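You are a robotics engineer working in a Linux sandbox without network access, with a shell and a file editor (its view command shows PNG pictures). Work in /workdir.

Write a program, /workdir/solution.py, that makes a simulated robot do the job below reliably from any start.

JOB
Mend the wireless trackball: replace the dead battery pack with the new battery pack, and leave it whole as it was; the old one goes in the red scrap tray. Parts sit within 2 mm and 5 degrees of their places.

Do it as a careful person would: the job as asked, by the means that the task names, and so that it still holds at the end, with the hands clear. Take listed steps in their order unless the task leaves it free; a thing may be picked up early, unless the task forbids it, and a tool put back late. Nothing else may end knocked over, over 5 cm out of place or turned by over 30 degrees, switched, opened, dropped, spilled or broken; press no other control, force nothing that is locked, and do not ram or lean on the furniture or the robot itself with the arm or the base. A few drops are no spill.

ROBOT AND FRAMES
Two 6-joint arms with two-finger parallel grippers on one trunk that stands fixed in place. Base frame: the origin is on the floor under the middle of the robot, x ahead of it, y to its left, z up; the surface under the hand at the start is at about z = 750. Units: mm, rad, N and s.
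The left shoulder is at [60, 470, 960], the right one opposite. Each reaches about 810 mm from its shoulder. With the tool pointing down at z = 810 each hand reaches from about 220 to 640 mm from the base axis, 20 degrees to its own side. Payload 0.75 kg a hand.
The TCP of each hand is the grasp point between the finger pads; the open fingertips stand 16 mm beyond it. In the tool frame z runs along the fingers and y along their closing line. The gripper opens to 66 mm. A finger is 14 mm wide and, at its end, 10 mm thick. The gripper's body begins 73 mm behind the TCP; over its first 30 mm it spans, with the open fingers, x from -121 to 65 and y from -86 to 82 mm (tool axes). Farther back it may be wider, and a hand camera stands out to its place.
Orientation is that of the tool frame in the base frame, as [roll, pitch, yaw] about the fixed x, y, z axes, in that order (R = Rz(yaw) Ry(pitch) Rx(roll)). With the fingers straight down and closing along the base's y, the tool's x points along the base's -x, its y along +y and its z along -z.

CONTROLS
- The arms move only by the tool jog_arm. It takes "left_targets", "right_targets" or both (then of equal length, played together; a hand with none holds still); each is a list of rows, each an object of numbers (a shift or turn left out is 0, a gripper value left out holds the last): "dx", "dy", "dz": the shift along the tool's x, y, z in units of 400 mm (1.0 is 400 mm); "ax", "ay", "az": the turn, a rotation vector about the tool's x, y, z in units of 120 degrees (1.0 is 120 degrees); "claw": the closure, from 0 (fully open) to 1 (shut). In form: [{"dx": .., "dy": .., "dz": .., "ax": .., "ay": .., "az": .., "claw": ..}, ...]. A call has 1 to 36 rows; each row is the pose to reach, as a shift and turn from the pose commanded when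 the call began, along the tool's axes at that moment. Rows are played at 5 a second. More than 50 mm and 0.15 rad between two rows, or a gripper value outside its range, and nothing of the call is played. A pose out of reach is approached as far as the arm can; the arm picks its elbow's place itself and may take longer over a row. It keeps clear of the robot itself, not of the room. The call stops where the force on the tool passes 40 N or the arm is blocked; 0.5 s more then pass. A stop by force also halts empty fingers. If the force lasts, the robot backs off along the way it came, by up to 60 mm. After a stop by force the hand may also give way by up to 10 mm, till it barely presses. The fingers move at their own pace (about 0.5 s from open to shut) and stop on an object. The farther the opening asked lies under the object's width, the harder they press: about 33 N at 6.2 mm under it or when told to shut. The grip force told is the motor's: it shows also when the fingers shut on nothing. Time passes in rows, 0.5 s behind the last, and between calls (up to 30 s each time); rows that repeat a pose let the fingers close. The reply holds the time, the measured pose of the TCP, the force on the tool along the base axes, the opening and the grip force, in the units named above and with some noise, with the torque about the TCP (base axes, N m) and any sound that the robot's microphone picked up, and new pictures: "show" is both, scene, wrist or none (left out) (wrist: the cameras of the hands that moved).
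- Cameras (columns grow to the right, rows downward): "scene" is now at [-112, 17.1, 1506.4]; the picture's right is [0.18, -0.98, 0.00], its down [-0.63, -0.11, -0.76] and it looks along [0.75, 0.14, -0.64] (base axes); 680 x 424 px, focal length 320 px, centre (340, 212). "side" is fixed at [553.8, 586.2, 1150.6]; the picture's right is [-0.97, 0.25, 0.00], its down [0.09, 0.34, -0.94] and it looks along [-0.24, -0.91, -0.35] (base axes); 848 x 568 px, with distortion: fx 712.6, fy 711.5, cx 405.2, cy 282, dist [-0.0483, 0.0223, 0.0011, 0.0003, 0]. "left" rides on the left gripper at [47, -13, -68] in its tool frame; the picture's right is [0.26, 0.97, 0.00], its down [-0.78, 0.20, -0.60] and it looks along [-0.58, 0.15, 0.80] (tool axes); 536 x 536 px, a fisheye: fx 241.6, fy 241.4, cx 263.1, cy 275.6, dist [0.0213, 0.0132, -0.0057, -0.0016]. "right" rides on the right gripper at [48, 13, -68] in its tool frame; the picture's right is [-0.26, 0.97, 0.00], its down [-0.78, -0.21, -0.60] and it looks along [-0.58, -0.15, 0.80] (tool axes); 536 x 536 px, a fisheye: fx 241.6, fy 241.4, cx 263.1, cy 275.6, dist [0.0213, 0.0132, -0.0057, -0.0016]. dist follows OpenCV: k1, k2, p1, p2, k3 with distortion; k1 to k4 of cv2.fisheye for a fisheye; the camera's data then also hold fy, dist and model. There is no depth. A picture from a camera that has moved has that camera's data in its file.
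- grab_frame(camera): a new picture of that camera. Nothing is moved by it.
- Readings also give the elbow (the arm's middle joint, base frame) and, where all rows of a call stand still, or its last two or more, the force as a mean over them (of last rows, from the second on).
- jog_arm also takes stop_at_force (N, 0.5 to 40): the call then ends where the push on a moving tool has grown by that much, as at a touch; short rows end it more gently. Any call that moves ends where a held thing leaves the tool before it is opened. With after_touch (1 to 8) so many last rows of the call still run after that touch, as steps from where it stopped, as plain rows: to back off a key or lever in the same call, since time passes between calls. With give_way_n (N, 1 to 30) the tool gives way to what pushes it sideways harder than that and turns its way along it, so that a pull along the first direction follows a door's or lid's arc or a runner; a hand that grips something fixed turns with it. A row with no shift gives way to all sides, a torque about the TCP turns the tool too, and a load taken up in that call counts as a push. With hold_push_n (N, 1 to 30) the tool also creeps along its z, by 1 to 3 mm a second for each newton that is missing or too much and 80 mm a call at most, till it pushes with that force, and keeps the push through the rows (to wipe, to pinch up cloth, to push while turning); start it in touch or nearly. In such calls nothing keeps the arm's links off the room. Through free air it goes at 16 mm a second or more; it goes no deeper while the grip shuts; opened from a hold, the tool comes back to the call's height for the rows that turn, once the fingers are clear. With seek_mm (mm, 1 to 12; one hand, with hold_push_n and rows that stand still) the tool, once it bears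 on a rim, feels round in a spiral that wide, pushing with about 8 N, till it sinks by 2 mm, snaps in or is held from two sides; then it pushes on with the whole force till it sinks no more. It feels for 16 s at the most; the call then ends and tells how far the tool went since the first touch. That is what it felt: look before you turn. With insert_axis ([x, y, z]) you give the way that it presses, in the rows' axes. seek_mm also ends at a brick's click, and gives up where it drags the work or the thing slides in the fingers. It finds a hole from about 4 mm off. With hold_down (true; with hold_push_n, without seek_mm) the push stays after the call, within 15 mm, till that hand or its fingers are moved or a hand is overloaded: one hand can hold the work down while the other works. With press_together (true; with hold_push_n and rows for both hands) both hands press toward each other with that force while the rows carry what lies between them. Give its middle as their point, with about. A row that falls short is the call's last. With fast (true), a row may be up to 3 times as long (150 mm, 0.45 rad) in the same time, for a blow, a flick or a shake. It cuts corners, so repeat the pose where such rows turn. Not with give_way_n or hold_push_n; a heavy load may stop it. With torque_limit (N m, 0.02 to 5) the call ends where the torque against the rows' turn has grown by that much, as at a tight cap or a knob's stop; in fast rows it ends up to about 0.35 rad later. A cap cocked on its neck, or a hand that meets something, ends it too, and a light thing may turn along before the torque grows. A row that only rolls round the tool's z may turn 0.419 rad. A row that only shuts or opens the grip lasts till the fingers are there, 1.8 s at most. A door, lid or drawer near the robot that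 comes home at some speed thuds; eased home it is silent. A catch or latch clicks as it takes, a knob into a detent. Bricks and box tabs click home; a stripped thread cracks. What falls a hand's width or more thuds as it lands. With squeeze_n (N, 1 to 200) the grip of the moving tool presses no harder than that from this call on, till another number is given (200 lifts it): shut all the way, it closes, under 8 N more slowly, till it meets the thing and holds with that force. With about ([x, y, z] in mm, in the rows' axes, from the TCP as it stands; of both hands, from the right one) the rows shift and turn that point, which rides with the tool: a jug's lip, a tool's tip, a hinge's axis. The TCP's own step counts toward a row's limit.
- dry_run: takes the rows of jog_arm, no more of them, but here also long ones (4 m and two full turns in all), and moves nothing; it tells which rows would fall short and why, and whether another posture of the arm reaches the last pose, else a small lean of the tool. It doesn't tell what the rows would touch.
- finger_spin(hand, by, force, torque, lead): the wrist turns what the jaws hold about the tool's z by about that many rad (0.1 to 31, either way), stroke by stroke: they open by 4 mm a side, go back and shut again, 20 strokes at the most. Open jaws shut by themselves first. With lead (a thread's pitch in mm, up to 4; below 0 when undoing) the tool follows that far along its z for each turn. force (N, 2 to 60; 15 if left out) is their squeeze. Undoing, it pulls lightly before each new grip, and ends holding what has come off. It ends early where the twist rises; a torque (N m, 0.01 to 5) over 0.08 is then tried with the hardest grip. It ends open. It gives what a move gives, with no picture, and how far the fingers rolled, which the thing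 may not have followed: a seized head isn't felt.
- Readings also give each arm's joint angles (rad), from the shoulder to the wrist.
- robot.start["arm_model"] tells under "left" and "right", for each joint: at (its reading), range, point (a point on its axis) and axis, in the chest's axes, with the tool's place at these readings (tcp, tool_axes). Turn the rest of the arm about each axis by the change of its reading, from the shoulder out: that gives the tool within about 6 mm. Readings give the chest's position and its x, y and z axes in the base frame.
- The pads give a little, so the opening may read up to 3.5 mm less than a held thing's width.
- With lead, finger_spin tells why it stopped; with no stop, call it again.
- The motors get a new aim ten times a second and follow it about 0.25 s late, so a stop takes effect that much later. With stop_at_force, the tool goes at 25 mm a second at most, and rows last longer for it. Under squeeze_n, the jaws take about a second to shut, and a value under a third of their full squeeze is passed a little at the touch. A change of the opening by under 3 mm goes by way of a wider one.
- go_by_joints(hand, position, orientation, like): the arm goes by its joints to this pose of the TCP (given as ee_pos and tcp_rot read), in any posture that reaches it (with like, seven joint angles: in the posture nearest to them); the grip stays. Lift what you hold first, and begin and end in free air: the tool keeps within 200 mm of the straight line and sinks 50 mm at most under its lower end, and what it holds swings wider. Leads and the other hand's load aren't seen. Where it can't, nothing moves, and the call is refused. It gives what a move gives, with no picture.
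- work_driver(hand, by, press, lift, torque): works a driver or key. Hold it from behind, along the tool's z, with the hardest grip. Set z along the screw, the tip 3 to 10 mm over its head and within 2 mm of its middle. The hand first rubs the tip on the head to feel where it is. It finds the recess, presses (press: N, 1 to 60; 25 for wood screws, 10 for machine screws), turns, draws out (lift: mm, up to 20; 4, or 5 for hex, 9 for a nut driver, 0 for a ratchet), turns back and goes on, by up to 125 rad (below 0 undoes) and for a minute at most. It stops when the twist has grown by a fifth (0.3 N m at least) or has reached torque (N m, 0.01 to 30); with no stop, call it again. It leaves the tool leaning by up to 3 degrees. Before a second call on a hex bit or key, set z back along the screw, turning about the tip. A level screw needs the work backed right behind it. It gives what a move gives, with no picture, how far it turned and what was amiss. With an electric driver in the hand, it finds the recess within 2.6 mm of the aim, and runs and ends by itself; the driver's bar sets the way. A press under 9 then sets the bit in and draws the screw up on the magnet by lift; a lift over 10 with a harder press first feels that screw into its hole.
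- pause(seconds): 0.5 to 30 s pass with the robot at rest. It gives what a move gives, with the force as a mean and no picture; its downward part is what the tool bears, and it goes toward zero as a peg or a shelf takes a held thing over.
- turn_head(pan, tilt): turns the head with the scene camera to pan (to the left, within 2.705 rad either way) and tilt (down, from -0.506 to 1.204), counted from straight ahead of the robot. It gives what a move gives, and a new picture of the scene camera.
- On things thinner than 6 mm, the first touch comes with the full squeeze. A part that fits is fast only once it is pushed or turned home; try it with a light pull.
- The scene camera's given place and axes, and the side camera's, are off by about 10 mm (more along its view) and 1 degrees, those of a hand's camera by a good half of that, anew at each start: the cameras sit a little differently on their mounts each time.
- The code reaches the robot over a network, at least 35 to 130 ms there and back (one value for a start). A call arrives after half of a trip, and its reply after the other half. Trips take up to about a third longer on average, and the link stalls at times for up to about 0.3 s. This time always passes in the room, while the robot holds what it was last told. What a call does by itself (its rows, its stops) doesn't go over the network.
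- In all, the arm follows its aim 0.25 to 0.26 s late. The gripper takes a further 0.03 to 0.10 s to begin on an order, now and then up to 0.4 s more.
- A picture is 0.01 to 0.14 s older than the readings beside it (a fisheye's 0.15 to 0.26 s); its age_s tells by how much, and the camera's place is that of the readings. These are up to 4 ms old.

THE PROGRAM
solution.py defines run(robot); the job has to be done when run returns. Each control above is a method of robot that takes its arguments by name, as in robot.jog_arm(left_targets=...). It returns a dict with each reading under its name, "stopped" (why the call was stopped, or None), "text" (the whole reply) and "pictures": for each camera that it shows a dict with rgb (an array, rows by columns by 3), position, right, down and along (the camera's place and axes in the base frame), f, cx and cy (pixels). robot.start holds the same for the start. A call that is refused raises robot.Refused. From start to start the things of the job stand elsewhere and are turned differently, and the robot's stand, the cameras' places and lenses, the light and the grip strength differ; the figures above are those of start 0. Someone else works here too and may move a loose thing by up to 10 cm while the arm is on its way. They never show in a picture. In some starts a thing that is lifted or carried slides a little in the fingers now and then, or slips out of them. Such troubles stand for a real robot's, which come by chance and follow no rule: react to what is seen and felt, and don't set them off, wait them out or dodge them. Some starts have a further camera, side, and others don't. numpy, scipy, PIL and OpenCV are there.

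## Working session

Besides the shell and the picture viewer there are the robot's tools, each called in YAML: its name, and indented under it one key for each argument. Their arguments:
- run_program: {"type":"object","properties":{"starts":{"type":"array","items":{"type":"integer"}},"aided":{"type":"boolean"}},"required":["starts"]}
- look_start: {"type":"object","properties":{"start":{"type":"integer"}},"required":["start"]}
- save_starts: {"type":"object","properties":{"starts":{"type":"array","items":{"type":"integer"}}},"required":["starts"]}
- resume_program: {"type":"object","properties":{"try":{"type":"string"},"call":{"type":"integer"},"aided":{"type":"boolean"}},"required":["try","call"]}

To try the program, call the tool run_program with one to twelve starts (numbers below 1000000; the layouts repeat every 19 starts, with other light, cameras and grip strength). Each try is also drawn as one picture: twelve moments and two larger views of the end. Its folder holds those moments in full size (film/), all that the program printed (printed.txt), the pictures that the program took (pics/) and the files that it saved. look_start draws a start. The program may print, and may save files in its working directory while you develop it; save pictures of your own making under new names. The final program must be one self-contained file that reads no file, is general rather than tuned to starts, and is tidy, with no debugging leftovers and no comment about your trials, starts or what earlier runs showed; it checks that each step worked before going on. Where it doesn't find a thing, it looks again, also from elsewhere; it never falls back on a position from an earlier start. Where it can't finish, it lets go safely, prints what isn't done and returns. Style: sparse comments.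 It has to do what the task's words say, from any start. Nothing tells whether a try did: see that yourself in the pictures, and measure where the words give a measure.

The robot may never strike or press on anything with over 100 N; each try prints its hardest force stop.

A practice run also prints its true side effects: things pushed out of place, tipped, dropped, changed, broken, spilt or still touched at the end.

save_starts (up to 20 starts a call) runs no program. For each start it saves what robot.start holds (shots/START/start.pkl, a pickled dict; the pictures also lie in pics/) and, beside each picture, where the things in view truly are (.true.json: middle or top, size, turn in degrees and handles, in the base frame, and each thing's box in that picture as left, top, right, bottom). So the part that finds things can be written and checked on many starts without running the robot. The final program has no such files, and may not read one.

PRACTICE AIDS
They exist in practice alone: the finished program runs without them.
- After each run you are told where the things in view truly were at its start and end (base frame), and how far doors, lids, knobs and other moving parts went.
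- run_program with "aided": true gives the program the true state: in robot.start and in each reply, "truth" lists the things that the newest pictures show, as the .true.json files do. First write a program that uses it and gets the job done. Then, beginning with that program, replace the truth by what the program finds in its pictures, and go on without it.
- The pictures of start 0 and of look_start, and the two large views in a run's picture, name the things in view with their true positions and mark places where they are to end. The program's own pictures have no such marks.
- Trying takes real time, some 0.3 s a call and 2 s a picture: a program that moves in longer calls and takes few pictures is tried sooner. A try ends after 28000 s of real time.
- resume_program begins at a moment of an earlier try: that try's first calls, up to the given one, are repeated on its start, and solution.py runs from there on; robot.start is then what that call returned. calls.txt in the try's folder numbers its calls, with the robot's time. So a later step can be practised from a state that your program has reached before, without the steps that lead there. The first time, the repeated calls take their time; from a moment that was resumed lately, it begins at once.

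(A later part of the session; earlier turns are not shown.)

```bash
cd /workdir && sed -n 1010,1548p solution.py | cut -c1-160 | head -c 29500
```

```text
            self.mark_surroundings(looker, pic, thing, spot)
            if thing.seat is None:
                places = [thing.pose] if self.sight(looker, thing, pic, spot, radius) else []
            else:
                places = [pose for _, pose in self.guesses(pic, thing, spot, radius)]
            if thing is self.dead and norm(self.body.pose[:2, 3] - spot) < 80:
                places.insert(0, self.body.pose @ PACK_SEAT)
            while places:
                place = places[0][:3, 3]
                pic = self.hover(looker, place, LOW)
                self.mark_surroundings(looker, pic, thing, place)
                if self.sight(looker, thing, pic, place, 50):
                    return looker
                places = [pose for pose in places if norm(pose[:3, 3] - place) > 40]
        self.losses += 1
        thing.fallen = thing.seat is not None
        raise Trouble(f"the {thing.name} is not to be seen")

    def survey(self, arm):
        pictures = []
        for shift, height in (((0, 0), LOW), ((-20, 130), HIGH), ((90, 0), HIGH), ((-20, -130), HIGH)):
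            pic = self.hover(arm, self.body.pose[:2, 3] + shift, height)
            pic.scene.append((self.body.blank, inv(pic.place) @ self.body.pose))
            pictures.append(pic)
        self.chart = Chart(pictures, self.body.pose)
        self.surveyor = arm

    def misfit(self, part):
        return untwist(inv(self.body.pose @ part.seat) @ part.pose)

    def is_seated(self, part, slack=3.5):
        miss = self.misfit(part)
        return norm(miss[:2]) < slack and abs(miss[2]) < 5 and norm(miss[3:]) < slack / 14

    def check_seat(self, arm, part):
        """Makes sure that the part just let go of shows in its seat."""
        pic = self.follow(arm, self.body)
        bare = Mesh(*self.body.grids), inv(pic.place) @ self.body.pose
        seen, _, share = fit(pic, part.mesh, bare[1] @ part.seat, doubt(3, 3, 3, .05, .05, .08), [*pic.scene, bare])
        part.pose = pic.place @ seen
        if share < .45 or not self.is_seated(part):
            self.dress(*self.fitted[:-1])
            part.fallen = True
            raise Trouble(f"the {part.name} does not sit right")

    def lifts_body(self, arm):
        """Whether the trackball has come up along with the part just pulled."""
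        bare, seat, pic = Mesh(*self.body.grids), arm.held.seat, arm.look()
        poses = self.body.pose, arm.pose @ arm.in_hand @ inv(seat)
        found = max((arm.gauge(pic, bare, pose, 5, True) for pose in poses), key=lambda found: found.share)
        return found.share > .4 and ((found.pose - self.body.pose) @ seat)[2, 3] > PULL / 2

    def in_tray(self, pic):
        """Whether something as large as a pack hides the tray's red."""
        floor = np.moveaxis(np.mgrid[-36:37, -36:37, 10:11][..., 0], 0, -1)
        tints = pic.sample(pic.pixels(apply(self.tray.pose, floor)), against_desk(pic, self.tray.pose[:3, 3]))
        return ndimage.binary_erosion(~is_red(tints) & (tints[..., 3] > .5), np.ones((12, 12))).any()

    # ------------------------------------------------------------ planning

    def obstruction(self, thing, grasp):
        """How deep the open fingers would run into the things around."""
        eye = inv(thing.pose @ grasp @ frame((0, 0, -200)))
        half = 18 if thing is self.dead else thing.width(grasp) / 2
        tips = np.array([(x, side * (half + out), 216) for x in (-2.4, 7.6) for side in (1, -1) for out in (1, 10)])
        scene = [(other.mesh, eye @ other.pose) for other in (self.body, self.tray, self.cover) if other is not thing]
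        return max((norm(tips, axis=1) - cast(scene, unit(tips))[1]).max(), 0)

    def choose(self, thing, grasps, goals=(), extra=lambda grasp: 0):
        """The easiest arm and grasp that serve both where the thing is and at the goals, or None."""
        options, poses = [], [thing.pose, *goals]
        for arm in self.arms:
            for grasp in grasps:
                hands = [pose @ grasp for pose in poses]
                strains = np.array([arm.strain(hand) for hand in hands])
                roll = arm.posture(hands[-1])[3] - arm.posture(hands[0])[3]
                long_way = abs(roll - heading(poses[-1] @ inv(poses[0]))) > np.pi
                if strains.max() < 1 and not (long_way and thing is self.body):
                    cost = 2 * np.mean(strains ** 2 + [self.chart.crowding(hand) for hand in hands])
                    cost += 8 * (1 + hands[0][2, 2])
                    cost += norm(untwist(inv(arm.pose) @ hands[0]) / np.repeat([1500, 15], 3))
                    options.append((cost + extra(grasp), arm, grasp))
        return min(options, key=lambda option: option[0])[1:] if options else None

    def fitting_grasps(self, part):
        """The cover is held with the camera toward the ball, since it would else hide the trackball."""
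        return part.grasps(10, (90,) if part is self.cover else (90, 270))

    def suits_seat(self, arm):
        """Whether the held part can go into its seat as it lies in the fingers."""
        part, grasp = arm.held, arm.grasp
        _, along, height = (grasp @ TIP)[:3, 3] - part.tip
        return (abs(grasp[0, 1]) > .95 and grasp[2, 2] < -.75 and grasp[1, 2] > -.33 and -3.2 < height < 6.5
                and abs(along) < 10 and (part is not self.cover or grasp[1, 0] > 0)
                and arm.strain(self.body.pose @ part.seat @ grasp) < 1.15)

    def next_grips(self, arm, rest):
        """The arms and grasps that could go on with the held part once it lies as in rest."""
        part = arm.held
        if part is self.dead:
            return [(arm.other, grasp) for grasp in part.grasps_as_it_lies(rest)[2::5]]
        if rest[2, 2] < .5:
            grasps = [grasp for grasp in part.grasps_as_it_lies(rest) if part.landing(grasp)[0][2, 2] > rest[2, 2] + .5]
            return [(taker, grasp) for taker in self.arms for grasp in grasps]
        return [(taker, grasp) for taker in self.arms for grasp in self.fitting_grasps(part)[::2]
                if taker.strain(self.body.pose @ part.seat @ grasp) < .9]

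    def free_place(self, arm, rest, release):
        """Where on bare desk near the trackball, out of the holding hand's way, the held part is best put."""
        part, body, chart, options = arm.held, self.body.pose, self.chart, []
        beside, now = Chart.beside(body), heading(arm.pose @ arm.in_hand @ inv(release))
        for shift in disc(240, 15):
            for turn in np.arange(-4, 4) * np.pi / 4:
                place = planar(*body[:2, 3] + shift[:2], now + turn)
                room = chart.room(part, place @ rest, beside)
                hand = place @ release @ arm.grasp
                strain = arm.strain(hand) if room > 5 else 1
                if strain < .9:
                    x, y, _ = apply(inv(body), place[:3, 3])
                    cost = 30 / min(room, 35) + strain ** 2 + norm(shift) / 300 + abs(turn) / 5
                    cost += chart.crowding(hand) + 4 * chart.skims(hand, beside) + 2 * (y > 0 and abs(x) < 80)
                    options.append((cost, place))
        if not options:
            raise Trouble(f"there is no room for the {part.name}")
        grips, best = self.next_grips(arm, rest), (np.inf, None)
        for cost, place in sorted(options, key=lambda option: option[0]):
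            if cost < best[0]:
                hands = [(taker, place @ rest @ grasp) for taker, grasp in grips]
                later = min((taker.strain(hand) + chart.crowding(hand) for taker, hand in hands), default=0)
                best = min(best, (cost + later ** 2 + 5 * (later > .8), place), key=lambda option: option[0])
        return best[1]

    def plan_slide(self, goal, least=6):
        """The arm, the grasp and the corner poses by which the trackball can be slid to the goal, or None."""
        for gap, corners in self.chart.tracks(self.body, goal):
            choice = gap > least and self.choose(self.body, self.body.grasps(), corners)
            if choice:
                return *choice, corners
        return None

    def plan_station(self):
        """Who works, and the slide, if any, that lets the other hand hold the trackball's front."""
        here, grasp, options = self.body.pose, COVER_SEAT @ self.cover.grasp(90, -10), []
        for worker in self.arms:
            far = 3 * (norm(self.tray.pose[:2, 3] - worker.pivots[1, :2]) > 650)
            yaws = np.pi * (worker.outward > 0) + np.radians([0, -15, 15])
            for place in [here] + [planar(*here[:2, 3] + shift[:2], yaw) for shift in disc(220, 20) for yaw in yaws]:
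                strains = np.array([worker.strain(place @ grasp), worker.other.strain(place @ HOLD)])
                askew = abs(wrap(heading(place) - yaws[0]))
                if strains.max() < (1 if place is here else .85) and askew < .45:
                    room = self.chart.room(self.body, place)
                    cost = (strains ** 2).sum() + 15 / np.clip(room, 8, 30) + far + askew
                    cost += self.chart.crowding(place @ grasp) + self.chart.crowding(place @ HOLD)
                    if place is here:
                        options.append((cost - 5 * (worker is self.worker), worker, place))
                    elif room > 8:
                        options.append((cost + 1.5 + norm(place[:2, 3] - here[:2, 3]) / 300, worker, place))
        for least in (6, 1):
            for _, worker, place in sorted(options, key=lambda option: option[0]):
                plan = None if place is here else self.plan_slide(place, least)
                if plan or place is here:
                    return worker, plan
        raise Trouble("there is no room to work on the trackball")

    # ------------------------------------------------------------ handling

    def close_in(self, arm, thing, grasp, opening):
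        """Brings the fingers down to the grasp, measuring on the way."""
        self.retire(arm.other)
        arm.move(arm.eased(raised(thing.pose @ grasp, 100)), step=30)
        self.follow(arm, thing)
        for height, step in ((45, 15), (16, 8)):
            arm.move(raised(thing.pose @ grasp, height), step, opening=opening)
            self.follow(arm, thing)
        for _ in range(2):
            if norm((arm.pose - thing.pose @ grasp)[:2, 3]) > 3:
                arm.move(raised(thing.pose @ grasp, 16), 4)
                self.follow(arm, thing)
        arm.move(raised(thing.pose @ grasp, 4), 4)
        for _ in range(2):
            arm.move(thing.pose @ grasp, 2, push=0)
            if (arm.pose - thing.pose @ grasp)[2, 3] < 1.5:
                break

    def seize(self, arm, thing, grasp):
        arm.grip(0, 12 if thing is self.body else 25)
        loose = thing is self.dead and thing not in self.fitted
        if not (10 < arm.opening < 43 if loose else abs(arm.opening - thing.width(grasp)) < 3):
            thing.fallen = thing.seat is not None and thing not in self.fitted
            raise Trouble(f"the fingers did not shut on the {thing.name}")
        arm.held, arm.in_hand, arm.span = thing, inv(arm.pose) @ thing.pose, arm.opening
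        arm.in_hand[1, 3] = 0

    def grip_in_seat(self, arm, part, grasp):
        self.close_in(arm, self.body, part.seat @ grasp, part.widths[0] + 9.5)
        part.pose = self.body.pose @ part.seat
        self.seize(arm, part, grasp)

    def take_hold(self, thing, seer, arm, grasp):
        if arm is not seer:
            expected = thing.pose
            self.locate(thing, arm)
            self.confirm(thing, expected)
        self.close_in(arm, thing, grasp, 52 if thing is self.dead else thing.width(grasp) + 14)
        self.seize(arm, thing, grasp)

    def feel(self, arm, pic=None, behind=None):
        """Checks that the thing is still held, and measures how it lies in the fingers."""
        thing = arm.held
        if arm.slipped:
            raise Trouble(f"the {thing.name} slipped in the fingers")
        pic = pic or arm.look()
        others = pic.scene[:1] + ([(behind.mesh, inv(pic.place) @ behind.pose)] if behind else [])
        axes = np.kron(np.eye(2), arm.in_hand[:3, :3])
        spread = axes.T @ doubt(3, 1, 3, .02, .08, .02) @ axes
        seen, _, share = fit(pic, thing.mesh, arm.mount @ arm.in_hand, spread, others)
        for slid in ((0, 0, 7), (6, 0, 4), (-6, 0, 4), (0, 0, -5)) * int(share < .7):
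            again = fit(pic, thing.mesh, arm.mount @ frame(slid) @ arm.in_hand, spread * 2, others)
            seen, _, share = again if again[2] > share + .05 else (seen, None, share)
        if share > .4:
            arm.in_hand = inv(arm.mount) @ seen
        thing.pose = arm.pose @ arm.in_hand

    def carry(self, arm, hand, height, step=20):
        """Takes the held thing to the hand's pose, but with its bottom at that height over the desk."""
        hand = arm.eased(hand)
        arm.move(raised(hand, height - arm.held.lowest(hand @ arm.in_hand)), step, push=0 if height < 6 else None)

    def let_go(self, arm):
        arm.held = None
        arm.grip(max(arm.opening + 10, 32))
        self.rise(arm, 75)

    def lower_and_let_go(self, arm):
        """Goes straight down until the held thing rests on something."""
        goal = arm.pose
        while arm.pose[2, 3] - goal[2, 3] < 7 and apply(goal @ TIP, (0, 0, 0))[2] > DESK_Z + 4:
            goal = raised(goal, -7)
            arm.move(arm.eased(goal), 4, push=0)
        self.let_go(arm)

    def slide(self, seer, arm, grasp, corners):
        """Slides the trackball over the desk, which keeps bearing it."""
        body, start = self.body, self.body.pose
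        self.take_hold(body, seer, arm, grasp)
        if not is_near(body.pose, start, 40, .2):
            raise Trouble("the trackball has been moved")
        self.views.clear()
        for corner in corners:
            arm.move(body.pose @ inv(start) @ corner @ arm.grasp, 10, push=0)
        body.pose = planar(*(arm.pose @ arm.in_hand)[:2, 3], heading(arm.pose @ arm.in_hand))
        self.let_go(arm)
        self.follow(arm, body)

    def set_up(self):
        arm = self.locate(self.body, self.worker)
        self.survey(arm)
        if self.origin is None:
            self.origin, self.witness = self.body.pose, arm
        self.worker, plan = self.plan_station()
        if plan:
            self.slide(arm, *plan)
        elif arm is self.worker:
            self.station = self.body.pose

    def pull(self, part):
        """Pulls the part straight up while the other hand's fingertips hold the body down beside the ball."""
        worker, holder, body = self.worker, self.worker.other, self.body
        self.locate(body, holder)
        self.locate(body, worker)
        if not (is_near(body.pose, self.station, 30, .2) and is_near(body.pose, self.views[holder], 60, .3)):
            self.station = None
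            raise Trouble("the trackball has been moved")
        self.grip_in_seat(worker, part, part.grasp(90, -10))
        body.pose, gripped = self.views[holder], worker.pose
        try:
            for shift, step in (((0, 60, 55), 35), ((0, 12, 22), 12)):
                holder.move(body.pose @ frame(shift) @ HOLD, step, opening=36)
                self.follow(holder, body)
            holder.move(body.pose @ raised(HOLD, 7), 6)
            holder.move(body.pose @ HOLD, 3, push=self.press)
            worker.move(raised(gripped, PULL), 3, push=0)
        finally:
            body.pose = self.views[worker]
            if norm((holder.pose - body.pose)[:3, 3]) < 200:
                holder.move(raised(holder.pose @ frame((0, 0, -35)), 40), 15)
            self.retire(holder)
        if self.lifts_body(worker):
            self.press += 4
            raise Trouble(f"the {part.name} did not come off")
        self.dress(*self.fitted[:-1])
        self.all_fast()
        self.carry(worker, worker.pose, OVER_BALL, 10)
        self.feel(worker, self.follow(worker, body), body)

    def pick_up(self, part):
        """Finds a loose part and lifts it: held for its seat if that can be done, else so as to get it upright."""
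        seer = self.locate(part)
        if part.fallen and (self.is_seated(part) or self.fast > len(self.fitted)):
            part.fallen = part.perched = False
            return self.dress(*self.fitted, part)
        choice = None
        if part is not self.dead and part.pose[2, 2] > .99 and not part.perched:
            choice = self.choose(part, self.fitting_grasps(part), [self.body.pose @ part.seat],
                                 lambda grasp: self.obstruction(part, grasp) * part.fallen)
        if choice is None:
            wish = 0 if part is self.dead else 6
            choice = self.choose(part, part.grasps_as_it_lies(part.pose), (),
                                 lambda grasp: self.obstruction(part, grasp) - wish * part.landing(grasp)[0][2, 2])
            if choice is None:
                raise Trouble(f"no hand reaches the {part.name}")
            if part is not self.dead:
                self.survey(choice[0])
                seer = None
        arm, grasp = choice
        self.take_hold(part, seer, arm, grasp)
        self.carry(arm, arm.pose, OVER_BALL + 5 + 20 * part.fallen, 10)
        self.feel(arm)

    def set_aside(self, arm):
        """Puts the held part down on the desk, as far upright as the hand can turn it."""
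        part = arm.held
        if self.surveyor is not arm:
            self.survey(self.locate(self.body, arm))
            self.feel(arm)
        rest, release = part.landing(arm.grasp)
        place = self.free_place(arm, rest, release)
        self.carry(arm, place @ release @ arm.grasp, OVER_BALL + 20 * part.fallen)
        self.feel(arm)
        self.carry(arm, place @ release @ arm.grasp, 8, 10)
        self.feel(arm)
        self.carry(arm, place @ release @ arm.grasp, -.5, 3)
        part.pose, part.perched, part.fallen, self.surveyor = place @ rest, False, True, None
        self.let_go(arm)
        self.follow(arm, part)
        part.fallen = part.perched or part.pose[2, 2] < .99

    def lay_in_tray(self, arm):
        def over_tray(turn):
            return planar(*self.tray.pose[:2, 3], now + turn) @ release @ arm.grasp

        release = self.dead.landing(arm.grasp)[1]
        now = heading(arm.pose @ arm.in_hand @ inv(release))
        turn = min(np.arange(-3, 3, .25), key=lambda turn: abs(turn) / 6 + arm.strain(arm.eased(over_tray(turn))))
        if arm.strain(arm.eased(over_tray(turn))) > 1:
            return self.set_aside(arm)
        self.carry(arm, over_tray(turn), OVER_BALL + 20)
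        self.feel(arm)
        if not self.sight(arm, self.tray, arm.look()):
            self.locate(self.tray, arm)
        self.carry(arm, over_tray(turn), OVER_TRAY, 12)
        self.feel(arm, self.follow(arm, self.tray), self.tray)
        self.carry(arm, over_tray(turn), TRAY_FLOOR, 5)
        self.dead.pose, self.dead.fallen = self.tray.pose, True
        self.let_go(arm)

    def lower_into_seat(self, arm):
        """Lines the held part up over its seat and presses it in; after a miss it aims off the other way."""
        part, body, offset = arm.held, self.body, np.zeros(3)

        def hand(height, back=0.0):
            return body.pose @ frame(offset + (0, -back, height)) @ part.seat @ arm.grasp

        def approach(height, back, step):
            arm.move(hand(height, back), step)
            self.feel(arm, self.follow(arm, body), body)

        body.pose = self.views.get(arm, body.pose)
        self.carry(arm, hand(0), OVER_BALL + 10)
        self.feel(arm)
        if not self.sight(arm, body, arm.look()):
            self.locate(body, arm)
        back = 5 * (part is self.cover)
        approach(40, back, 10)
        for slack in (1.7, 2, 2.5, 3.5):
            approach(18, back, 6)
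            if not self.suits_seat(arm):
                break
            approach(7, back / 3, 4)
            for _ in range(2):
                if norm((arm.pose - hand(7, back / 8))[:2, 3]) > 1:
                    approach(7, back / 8, 1)
            arm.move(hand(0), 2, push=12)
            arm.relax()
            if self.fast <= len(self.fitted):
                self.feel(arm, self.follow(arm, body), body)
            if self.fast > len(self.fitted) or self.is_seated(part, slack):
                part.fallen = part.perched = False
                self.dress(*self.fitted, part)
                self.let_go(arm)
                self.follow(arm, body)
                return
            offset[:2] -= .6 * np.clip(self.misfit(part)[:2], -2.5, 2.5)
        self.carry(arm, arm.pose, OVER_BALL, 10)
        self.set_aside(arm)

    def press_home(self, part):
        """Presses on the part's top with the shut fingertips."""
        choice = self.choose(self.body, [part.seat @ grasp for grasp in self.fitting_grasps(part)])
        if choice is None:
            raise Trouble(f"no hand reaches the {part.name}")
        arm, grasp = choice
        if arm.pose[2, 3] > DESK_Z + LOW + 20:
            self.locate(self.body, arm)
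        self.check_seat(arm, part)
        press = raised(grasp, part.mesh.points[:, 2].max() - part.tip[2] - 1)
        self.close_in(arm, self.body, press, 4)
        for force in (18, 28):
            if self.fast < len(self.fitted):
                arm.move(self.body.pose @ press, 3, push=force)
        self.rise(arm, 75)
        if self.fast < len(self.fitted):
            self.try_pull(arm, part, inv(part.seat) @ grasp)

    def try_pull(self, arm, part, grasp):
        """Tries a part that gave no click: if it is fast the trackball comes along, else it is held for another go."""
        self.grip_in_seat(arm, part, grasp)
        gripped = arm.pose
        arm.move(raised(gripped, PULL), 3, push=0)
        if self.lifts_body(arm):
            arm.move(gripped, 3, push=0)
            self.let_go(arm)
            self.follow(arm, self.body)
        else:
            self.dress(*self.fitted[:-1])
        self.all_fast()

    # ------------------------------------------------------------ steps: one action a call; True once nothing is left

    def begin(self):
        for arm in self.arms:
            arm.sync()
        for arm in self.arms:
            self.retire(arm)
        return bool(self.locate(self.tray))

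    def remove(self, part):
        if self.station is None:
            self.set_up()
        else:
            self.pull(part)

    def take_off_cover(self):
        arm = self.holder_of(self.cover)
        if self.cover in self.fitted:
            self.remove(self.cover)
        elif arm:
            self.set_aside(arm)
        elif self.cover.fallen:
            self.pick_up(self.cover)
        else:
            return True

    def scrap_dead_pack(self):
        arm = self.holder_of(self.dead)
        if self.dead in self.fitted:
            self.remove(self.dead)
        elif arm:
            self.lay_in_tray(arm)
        elif self.in_tray(self.locate(self.tray).look()):
            return True
        else:
            self.pick_up(self.dead)

    def install(self, part):
        arm = self.holder_of(part)
        if part in self.fitted:
            if self.fast >= len(self.fitted):
                self.all_fast()
                return True
            self.press_home(self.fitted[-1])
        elif arm is None:
            self.pick_up(part)
        elif self.suits_seat(arm):
            self.lower_into_seat(arm)
        else:
            self.set_aside(arm)

    def put_back(self):
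        """Slides the trackball to where it was found, or as near as there is room."""
        self.locate(self.body, self.witness)
        if is_near(self.body.pose, self.origin, 25, .15):
            return True
        self.survey(self.witness)
        change = untwist(inv(self.origin) @ self.body.pose)
        gain = norm(change[:3]) + 200 * norm(change[3:]) - 25
        places = [frame(shift) @ self.origin for shift in sorted(disc(min(gain, 100), 10), key=norm)]
        plan = next(filter(None, map(self.plan_slide, places)), None)
        if plan is None:
            return True
        self.slide(self.witness, *plan)

    def recover(self):
        """Takes stock of the hands: a part that is well held stays so; all else is let go of where it is borne."""
        for arm in self.arms:
            thing = arm.held
            if thing is self.body or thing in self.fitted:
                if thing in self.fitted and thing.pose[2, 3] < (arm.pose @ arm.in_hand)[2, 3] - 3:
                    arm.move(thing.pose @ arm.grasp, 4, push=0)
                self.let_go(arm)
            elif thing and arm.slipped:
                thing.pose, thing.fallen, thing.perched = arm.pose @ arm.in_hand, True, True
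                if arm.opening > 8:
                    self.lower_and_let_go(arm)
                arm.held = None
            if arm.held is None and arm.pose[2, 3] < DESK_Z + 70:
                self.let_go(arm)

    def leave(self):
        """Puts down what is still held and takes the hands away."""
        for arm in self.arms:
            for action in (self.set_aside, self.lower_and_let_go, self.retire):
                if arm.held or action == self.retire:
                    self.attempt(lambda: action(arm), "leaving")

    def attempt(self, action, name):
        try:
            return action()
        except (Trouble, ValueError, self.robot.Refused) as trouble:
            print(f"While {name}: {trouble}")
            if action != self.recover:
                self.attempt(self.recover, "recovering")

    def complete(self, step, name):
        """Keeps at a step till it is done, but not for ever."""
        self.losses = 0
        return any(self.attempt(step, name) for _ in range(24) if self.losses < 3)


def run(robot):
    job = Job(robot)
    steps = [(job.begin, "finding the scrap tray"), (job.take_off_cover, "taking off the cover"),
             (job.scrap_dead_pack, "scrapping the dead pack"), (lambda: job.install(job.new), "fitting the new pack"),
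             (lambda: job.install(job.cover), "closing the cover"), (job.put_back, "putting the trackball back"),
             (lambda: job.install(job.cover), "checking the cover")]
    while steps and job.complete(*steps[0]):
        steps.pop(0)
    job.leave()
    print("Not done: " + ", ".join(name for _, name in steps) if steps else "Done.")
```

```bash
cd /workdir && tail -n 75 solution.py; echo ----; grep -n "#" solution.py; echo ----; grep -n "print(" solution.py; python3 -m pyflakes solution.py 2>&1 | head; md5sum solution.py final_v5.py
```

```text
    def install(self, part):
        arm = self.holder_of(part)
        if part in self.fitted:
            if self.fast >= len(self.fitted):
                self.all_fast()
                return True
            self.press_home(self.fitted[-1])
        elif arm is None:
            self.pick_up(part)
        elif self.suits_seat(arm):
            self.lower_into_seat(arm)
        else:
            self.set_aside(arm)

    def put_back(self):
        """Slides the trackball to where it was found, or as near as there is room."""
        self.locate(self.body, self.witness)
        if is_near(self.body.pose, self.origin, 25, .15):
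            return True
        self.survey(self.witness)
        change = untwist(inv(self.origin) @ self.body.pose)
        gain = norm(change[:3]) + 200 * norm(change[3:]) - 25
        places = [frame(shift) @ self.origin for shift in sorted(disc(min(gain, 100), 10), key=norm)]
        plan = next(filter(None, map(self.plan_slide, places)), None)
        if plan is None:
            return True
        self.slide(self.witness, *plan)

    def recover(self):
        """Takes stock of the hands: a part that is well held stays so; all else is let go of where it is borne."""
        for arm in self.arms:
            thing = arm.held
            if thing is self.body or thing in self.fitted:
                if thing in self.fitted and thing.pose[2, 3] < (arm.pose @ arm.in_hand)[2, 3] - 3:
                    arm.move(thing.pose @ arm.grasp, 4, push=0)
                self.let_go(arm)
            elif thing and arm.slipped:
                thing.pose, thing.fallen, thing.perched = arm.pose @ arm.in_hand, True, True
                if arm.opening > 8:
                    self.lower_and_let_go(arm)
                arm.held = None
            if arm.held is None and arm.pose[2, 3] < DESK_Z + 70:
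                self.let_go(arm)

    def leave(self):
        """Puts down what is still held and takes the hands away."""
        for arm in self.arms:
            for action in (self.set_aside, self.lower_and_let_go, self.retire):
                if arm.held or action == self.retire:
                    self.attempt(lambda: action(arm), "leaving")

    def attempt(self, action, name):
        try:
            return action()
        except (Trouble, ValueError, self.robot.Refused) as trouble:
            print(f"While {name}: {trouble}")
            if action != self.recover:
                self.attempt(self.recover, "recovering")

    def complete(self, step, name):
        """Keeps at a step till it is done, but not for ever."""
        self.losses = 0
        return any(self.attempt(step, name) for _ in range(24) if self.losses < 3)


def run(robot):
    job = Job(robot)
    steps = [(job.begin, "finding the scrap tray"), (job.take_off_cover, "taking off the cover"),
             (job.scrap_dead_pack, "scrapping the dead pack"), (lambda: job.install(job.new), "fitting the new pack"),
             (lambda: job.install(job.cover), "closing the cover"), (job.put_back, "putting the trackball back"),
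             (lambda: job.install(job.cover), "checking the cover")]
    while steps and job.complete(*steps[0]):
        steps.pop(0)
    job.leave()
    print("Not done: " + ", ".join(name for _, name in steps) if steps else "Done.")
----
20:# ---------------------------------------------------------------- frames
83:# ---------------------------------------------------------------- pictures
86:# Lightness, red over blue, and greenness as log ratios to the desk, and their spreads.
333:# ---------------------------------------------------------------- shapes (mm; y points toward the ball)
432:# ---------------------------------------------------------------- arms
692:# ---------------------------------------------------------------- things and free room
849:# ---------------------------------------------------------------- the job
909:    # ------------------------------------------------------------ finding
1068:    # ------------------------------------------------------------ planning
1174:    # ------------------------------------------------------------ handling
1437:    # ------------------------------------------------------------ steps: one action a call; True once nothing is left
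----
338:def footprint(angle, share=1.0):
352:    x, y = footprint(angle, k * np.cos(rise))
370:    x, y = footprint(np.linspace(0, 2 * np.pi, 49))
1529:            print(f"While {name}: {trouble}")
1548:    print("Not done: " + ", ".join(name for _, name in steps) if steps else "Done.")
python3.13: No module named pyflakes
78e7685f9880160cc3f439340d91f589  solution.py
78e7685f9880160cc3f439340d91f589  final_v5.py
```

```bash
cd /workdir && python3 - <<'E'
import glob,cv2,numpy as np
rows=[]
for s in (1051,1057,1053,1055):
    ims=[]
    fs=sorted(glob.glob(f'runs/059_start{s}/film/*'))
    for f in [fs[i] for i in (1,6,7,8,9)]:
        im=cv2.imread(f);h,w=im.shape[:2]
        c=im[int(h*.3):int(h*.64),int(w*.34):int(w*.68)]
        c=cv2.resize(c,(330,208),interpolation=cv2.INTER_CUBIC)
        cv2.putText(c,f"{s} {f.split('_')[-1][:-4]}",(5,16),0,.55,(0,255,255),2)
        ims.append(c)
    rows.append(np.hstack(ims))
cv2.imwrite('v/events059.png',np.vstack(rows))
E
ls runs/059_start1053/pics | wc -l; ls runs/059_start1053/pics | head -5
```

```text
298
000_left.json
000_left.png
000_right.json
000_right.png
000_scene.json
```

View /workdir/v/events059.png

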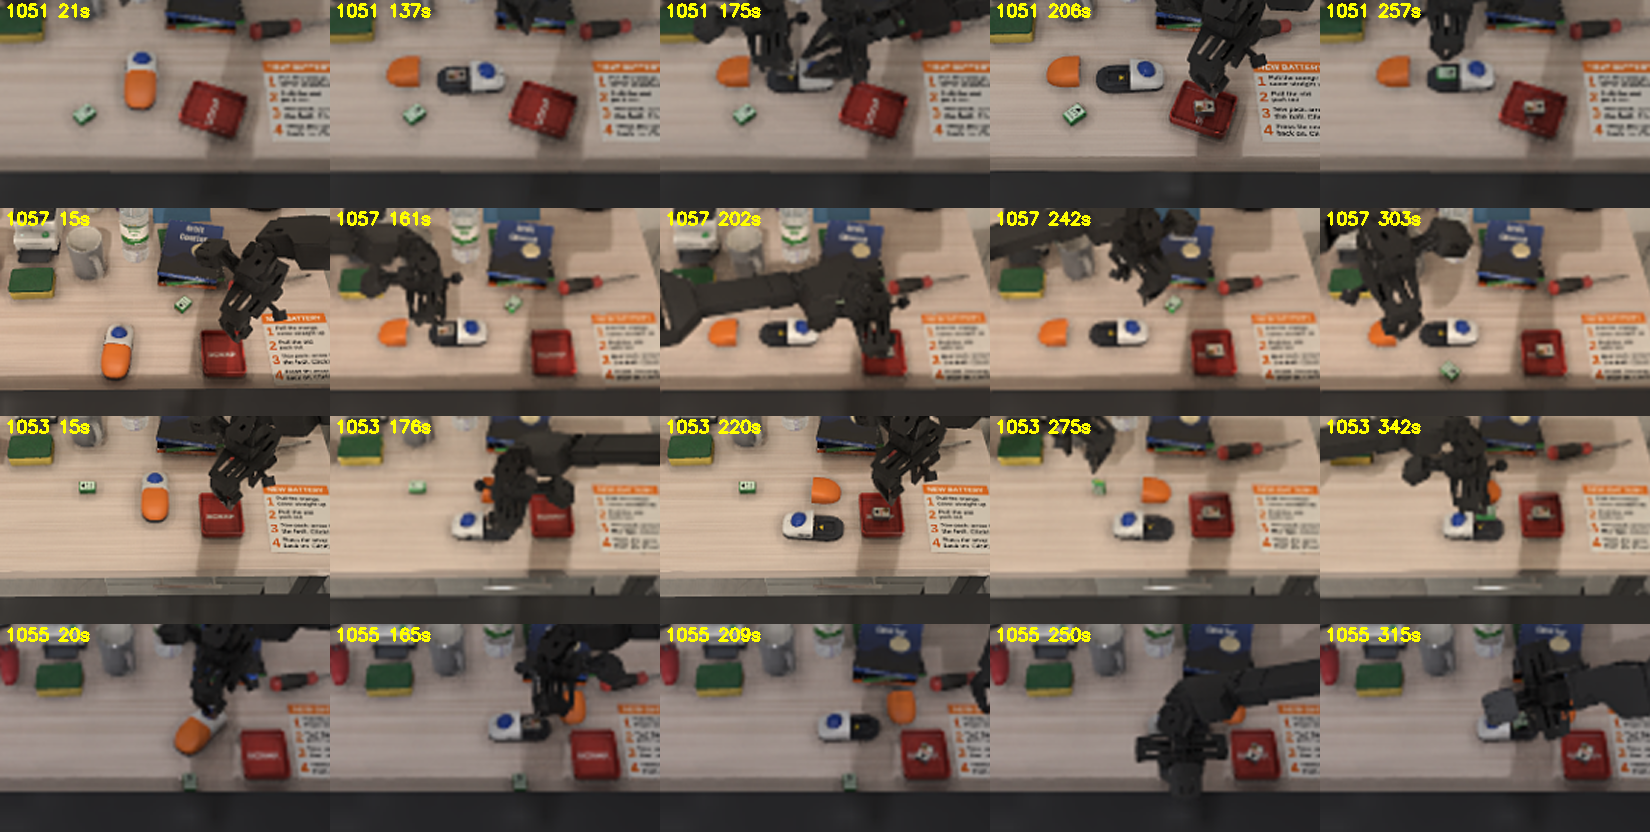

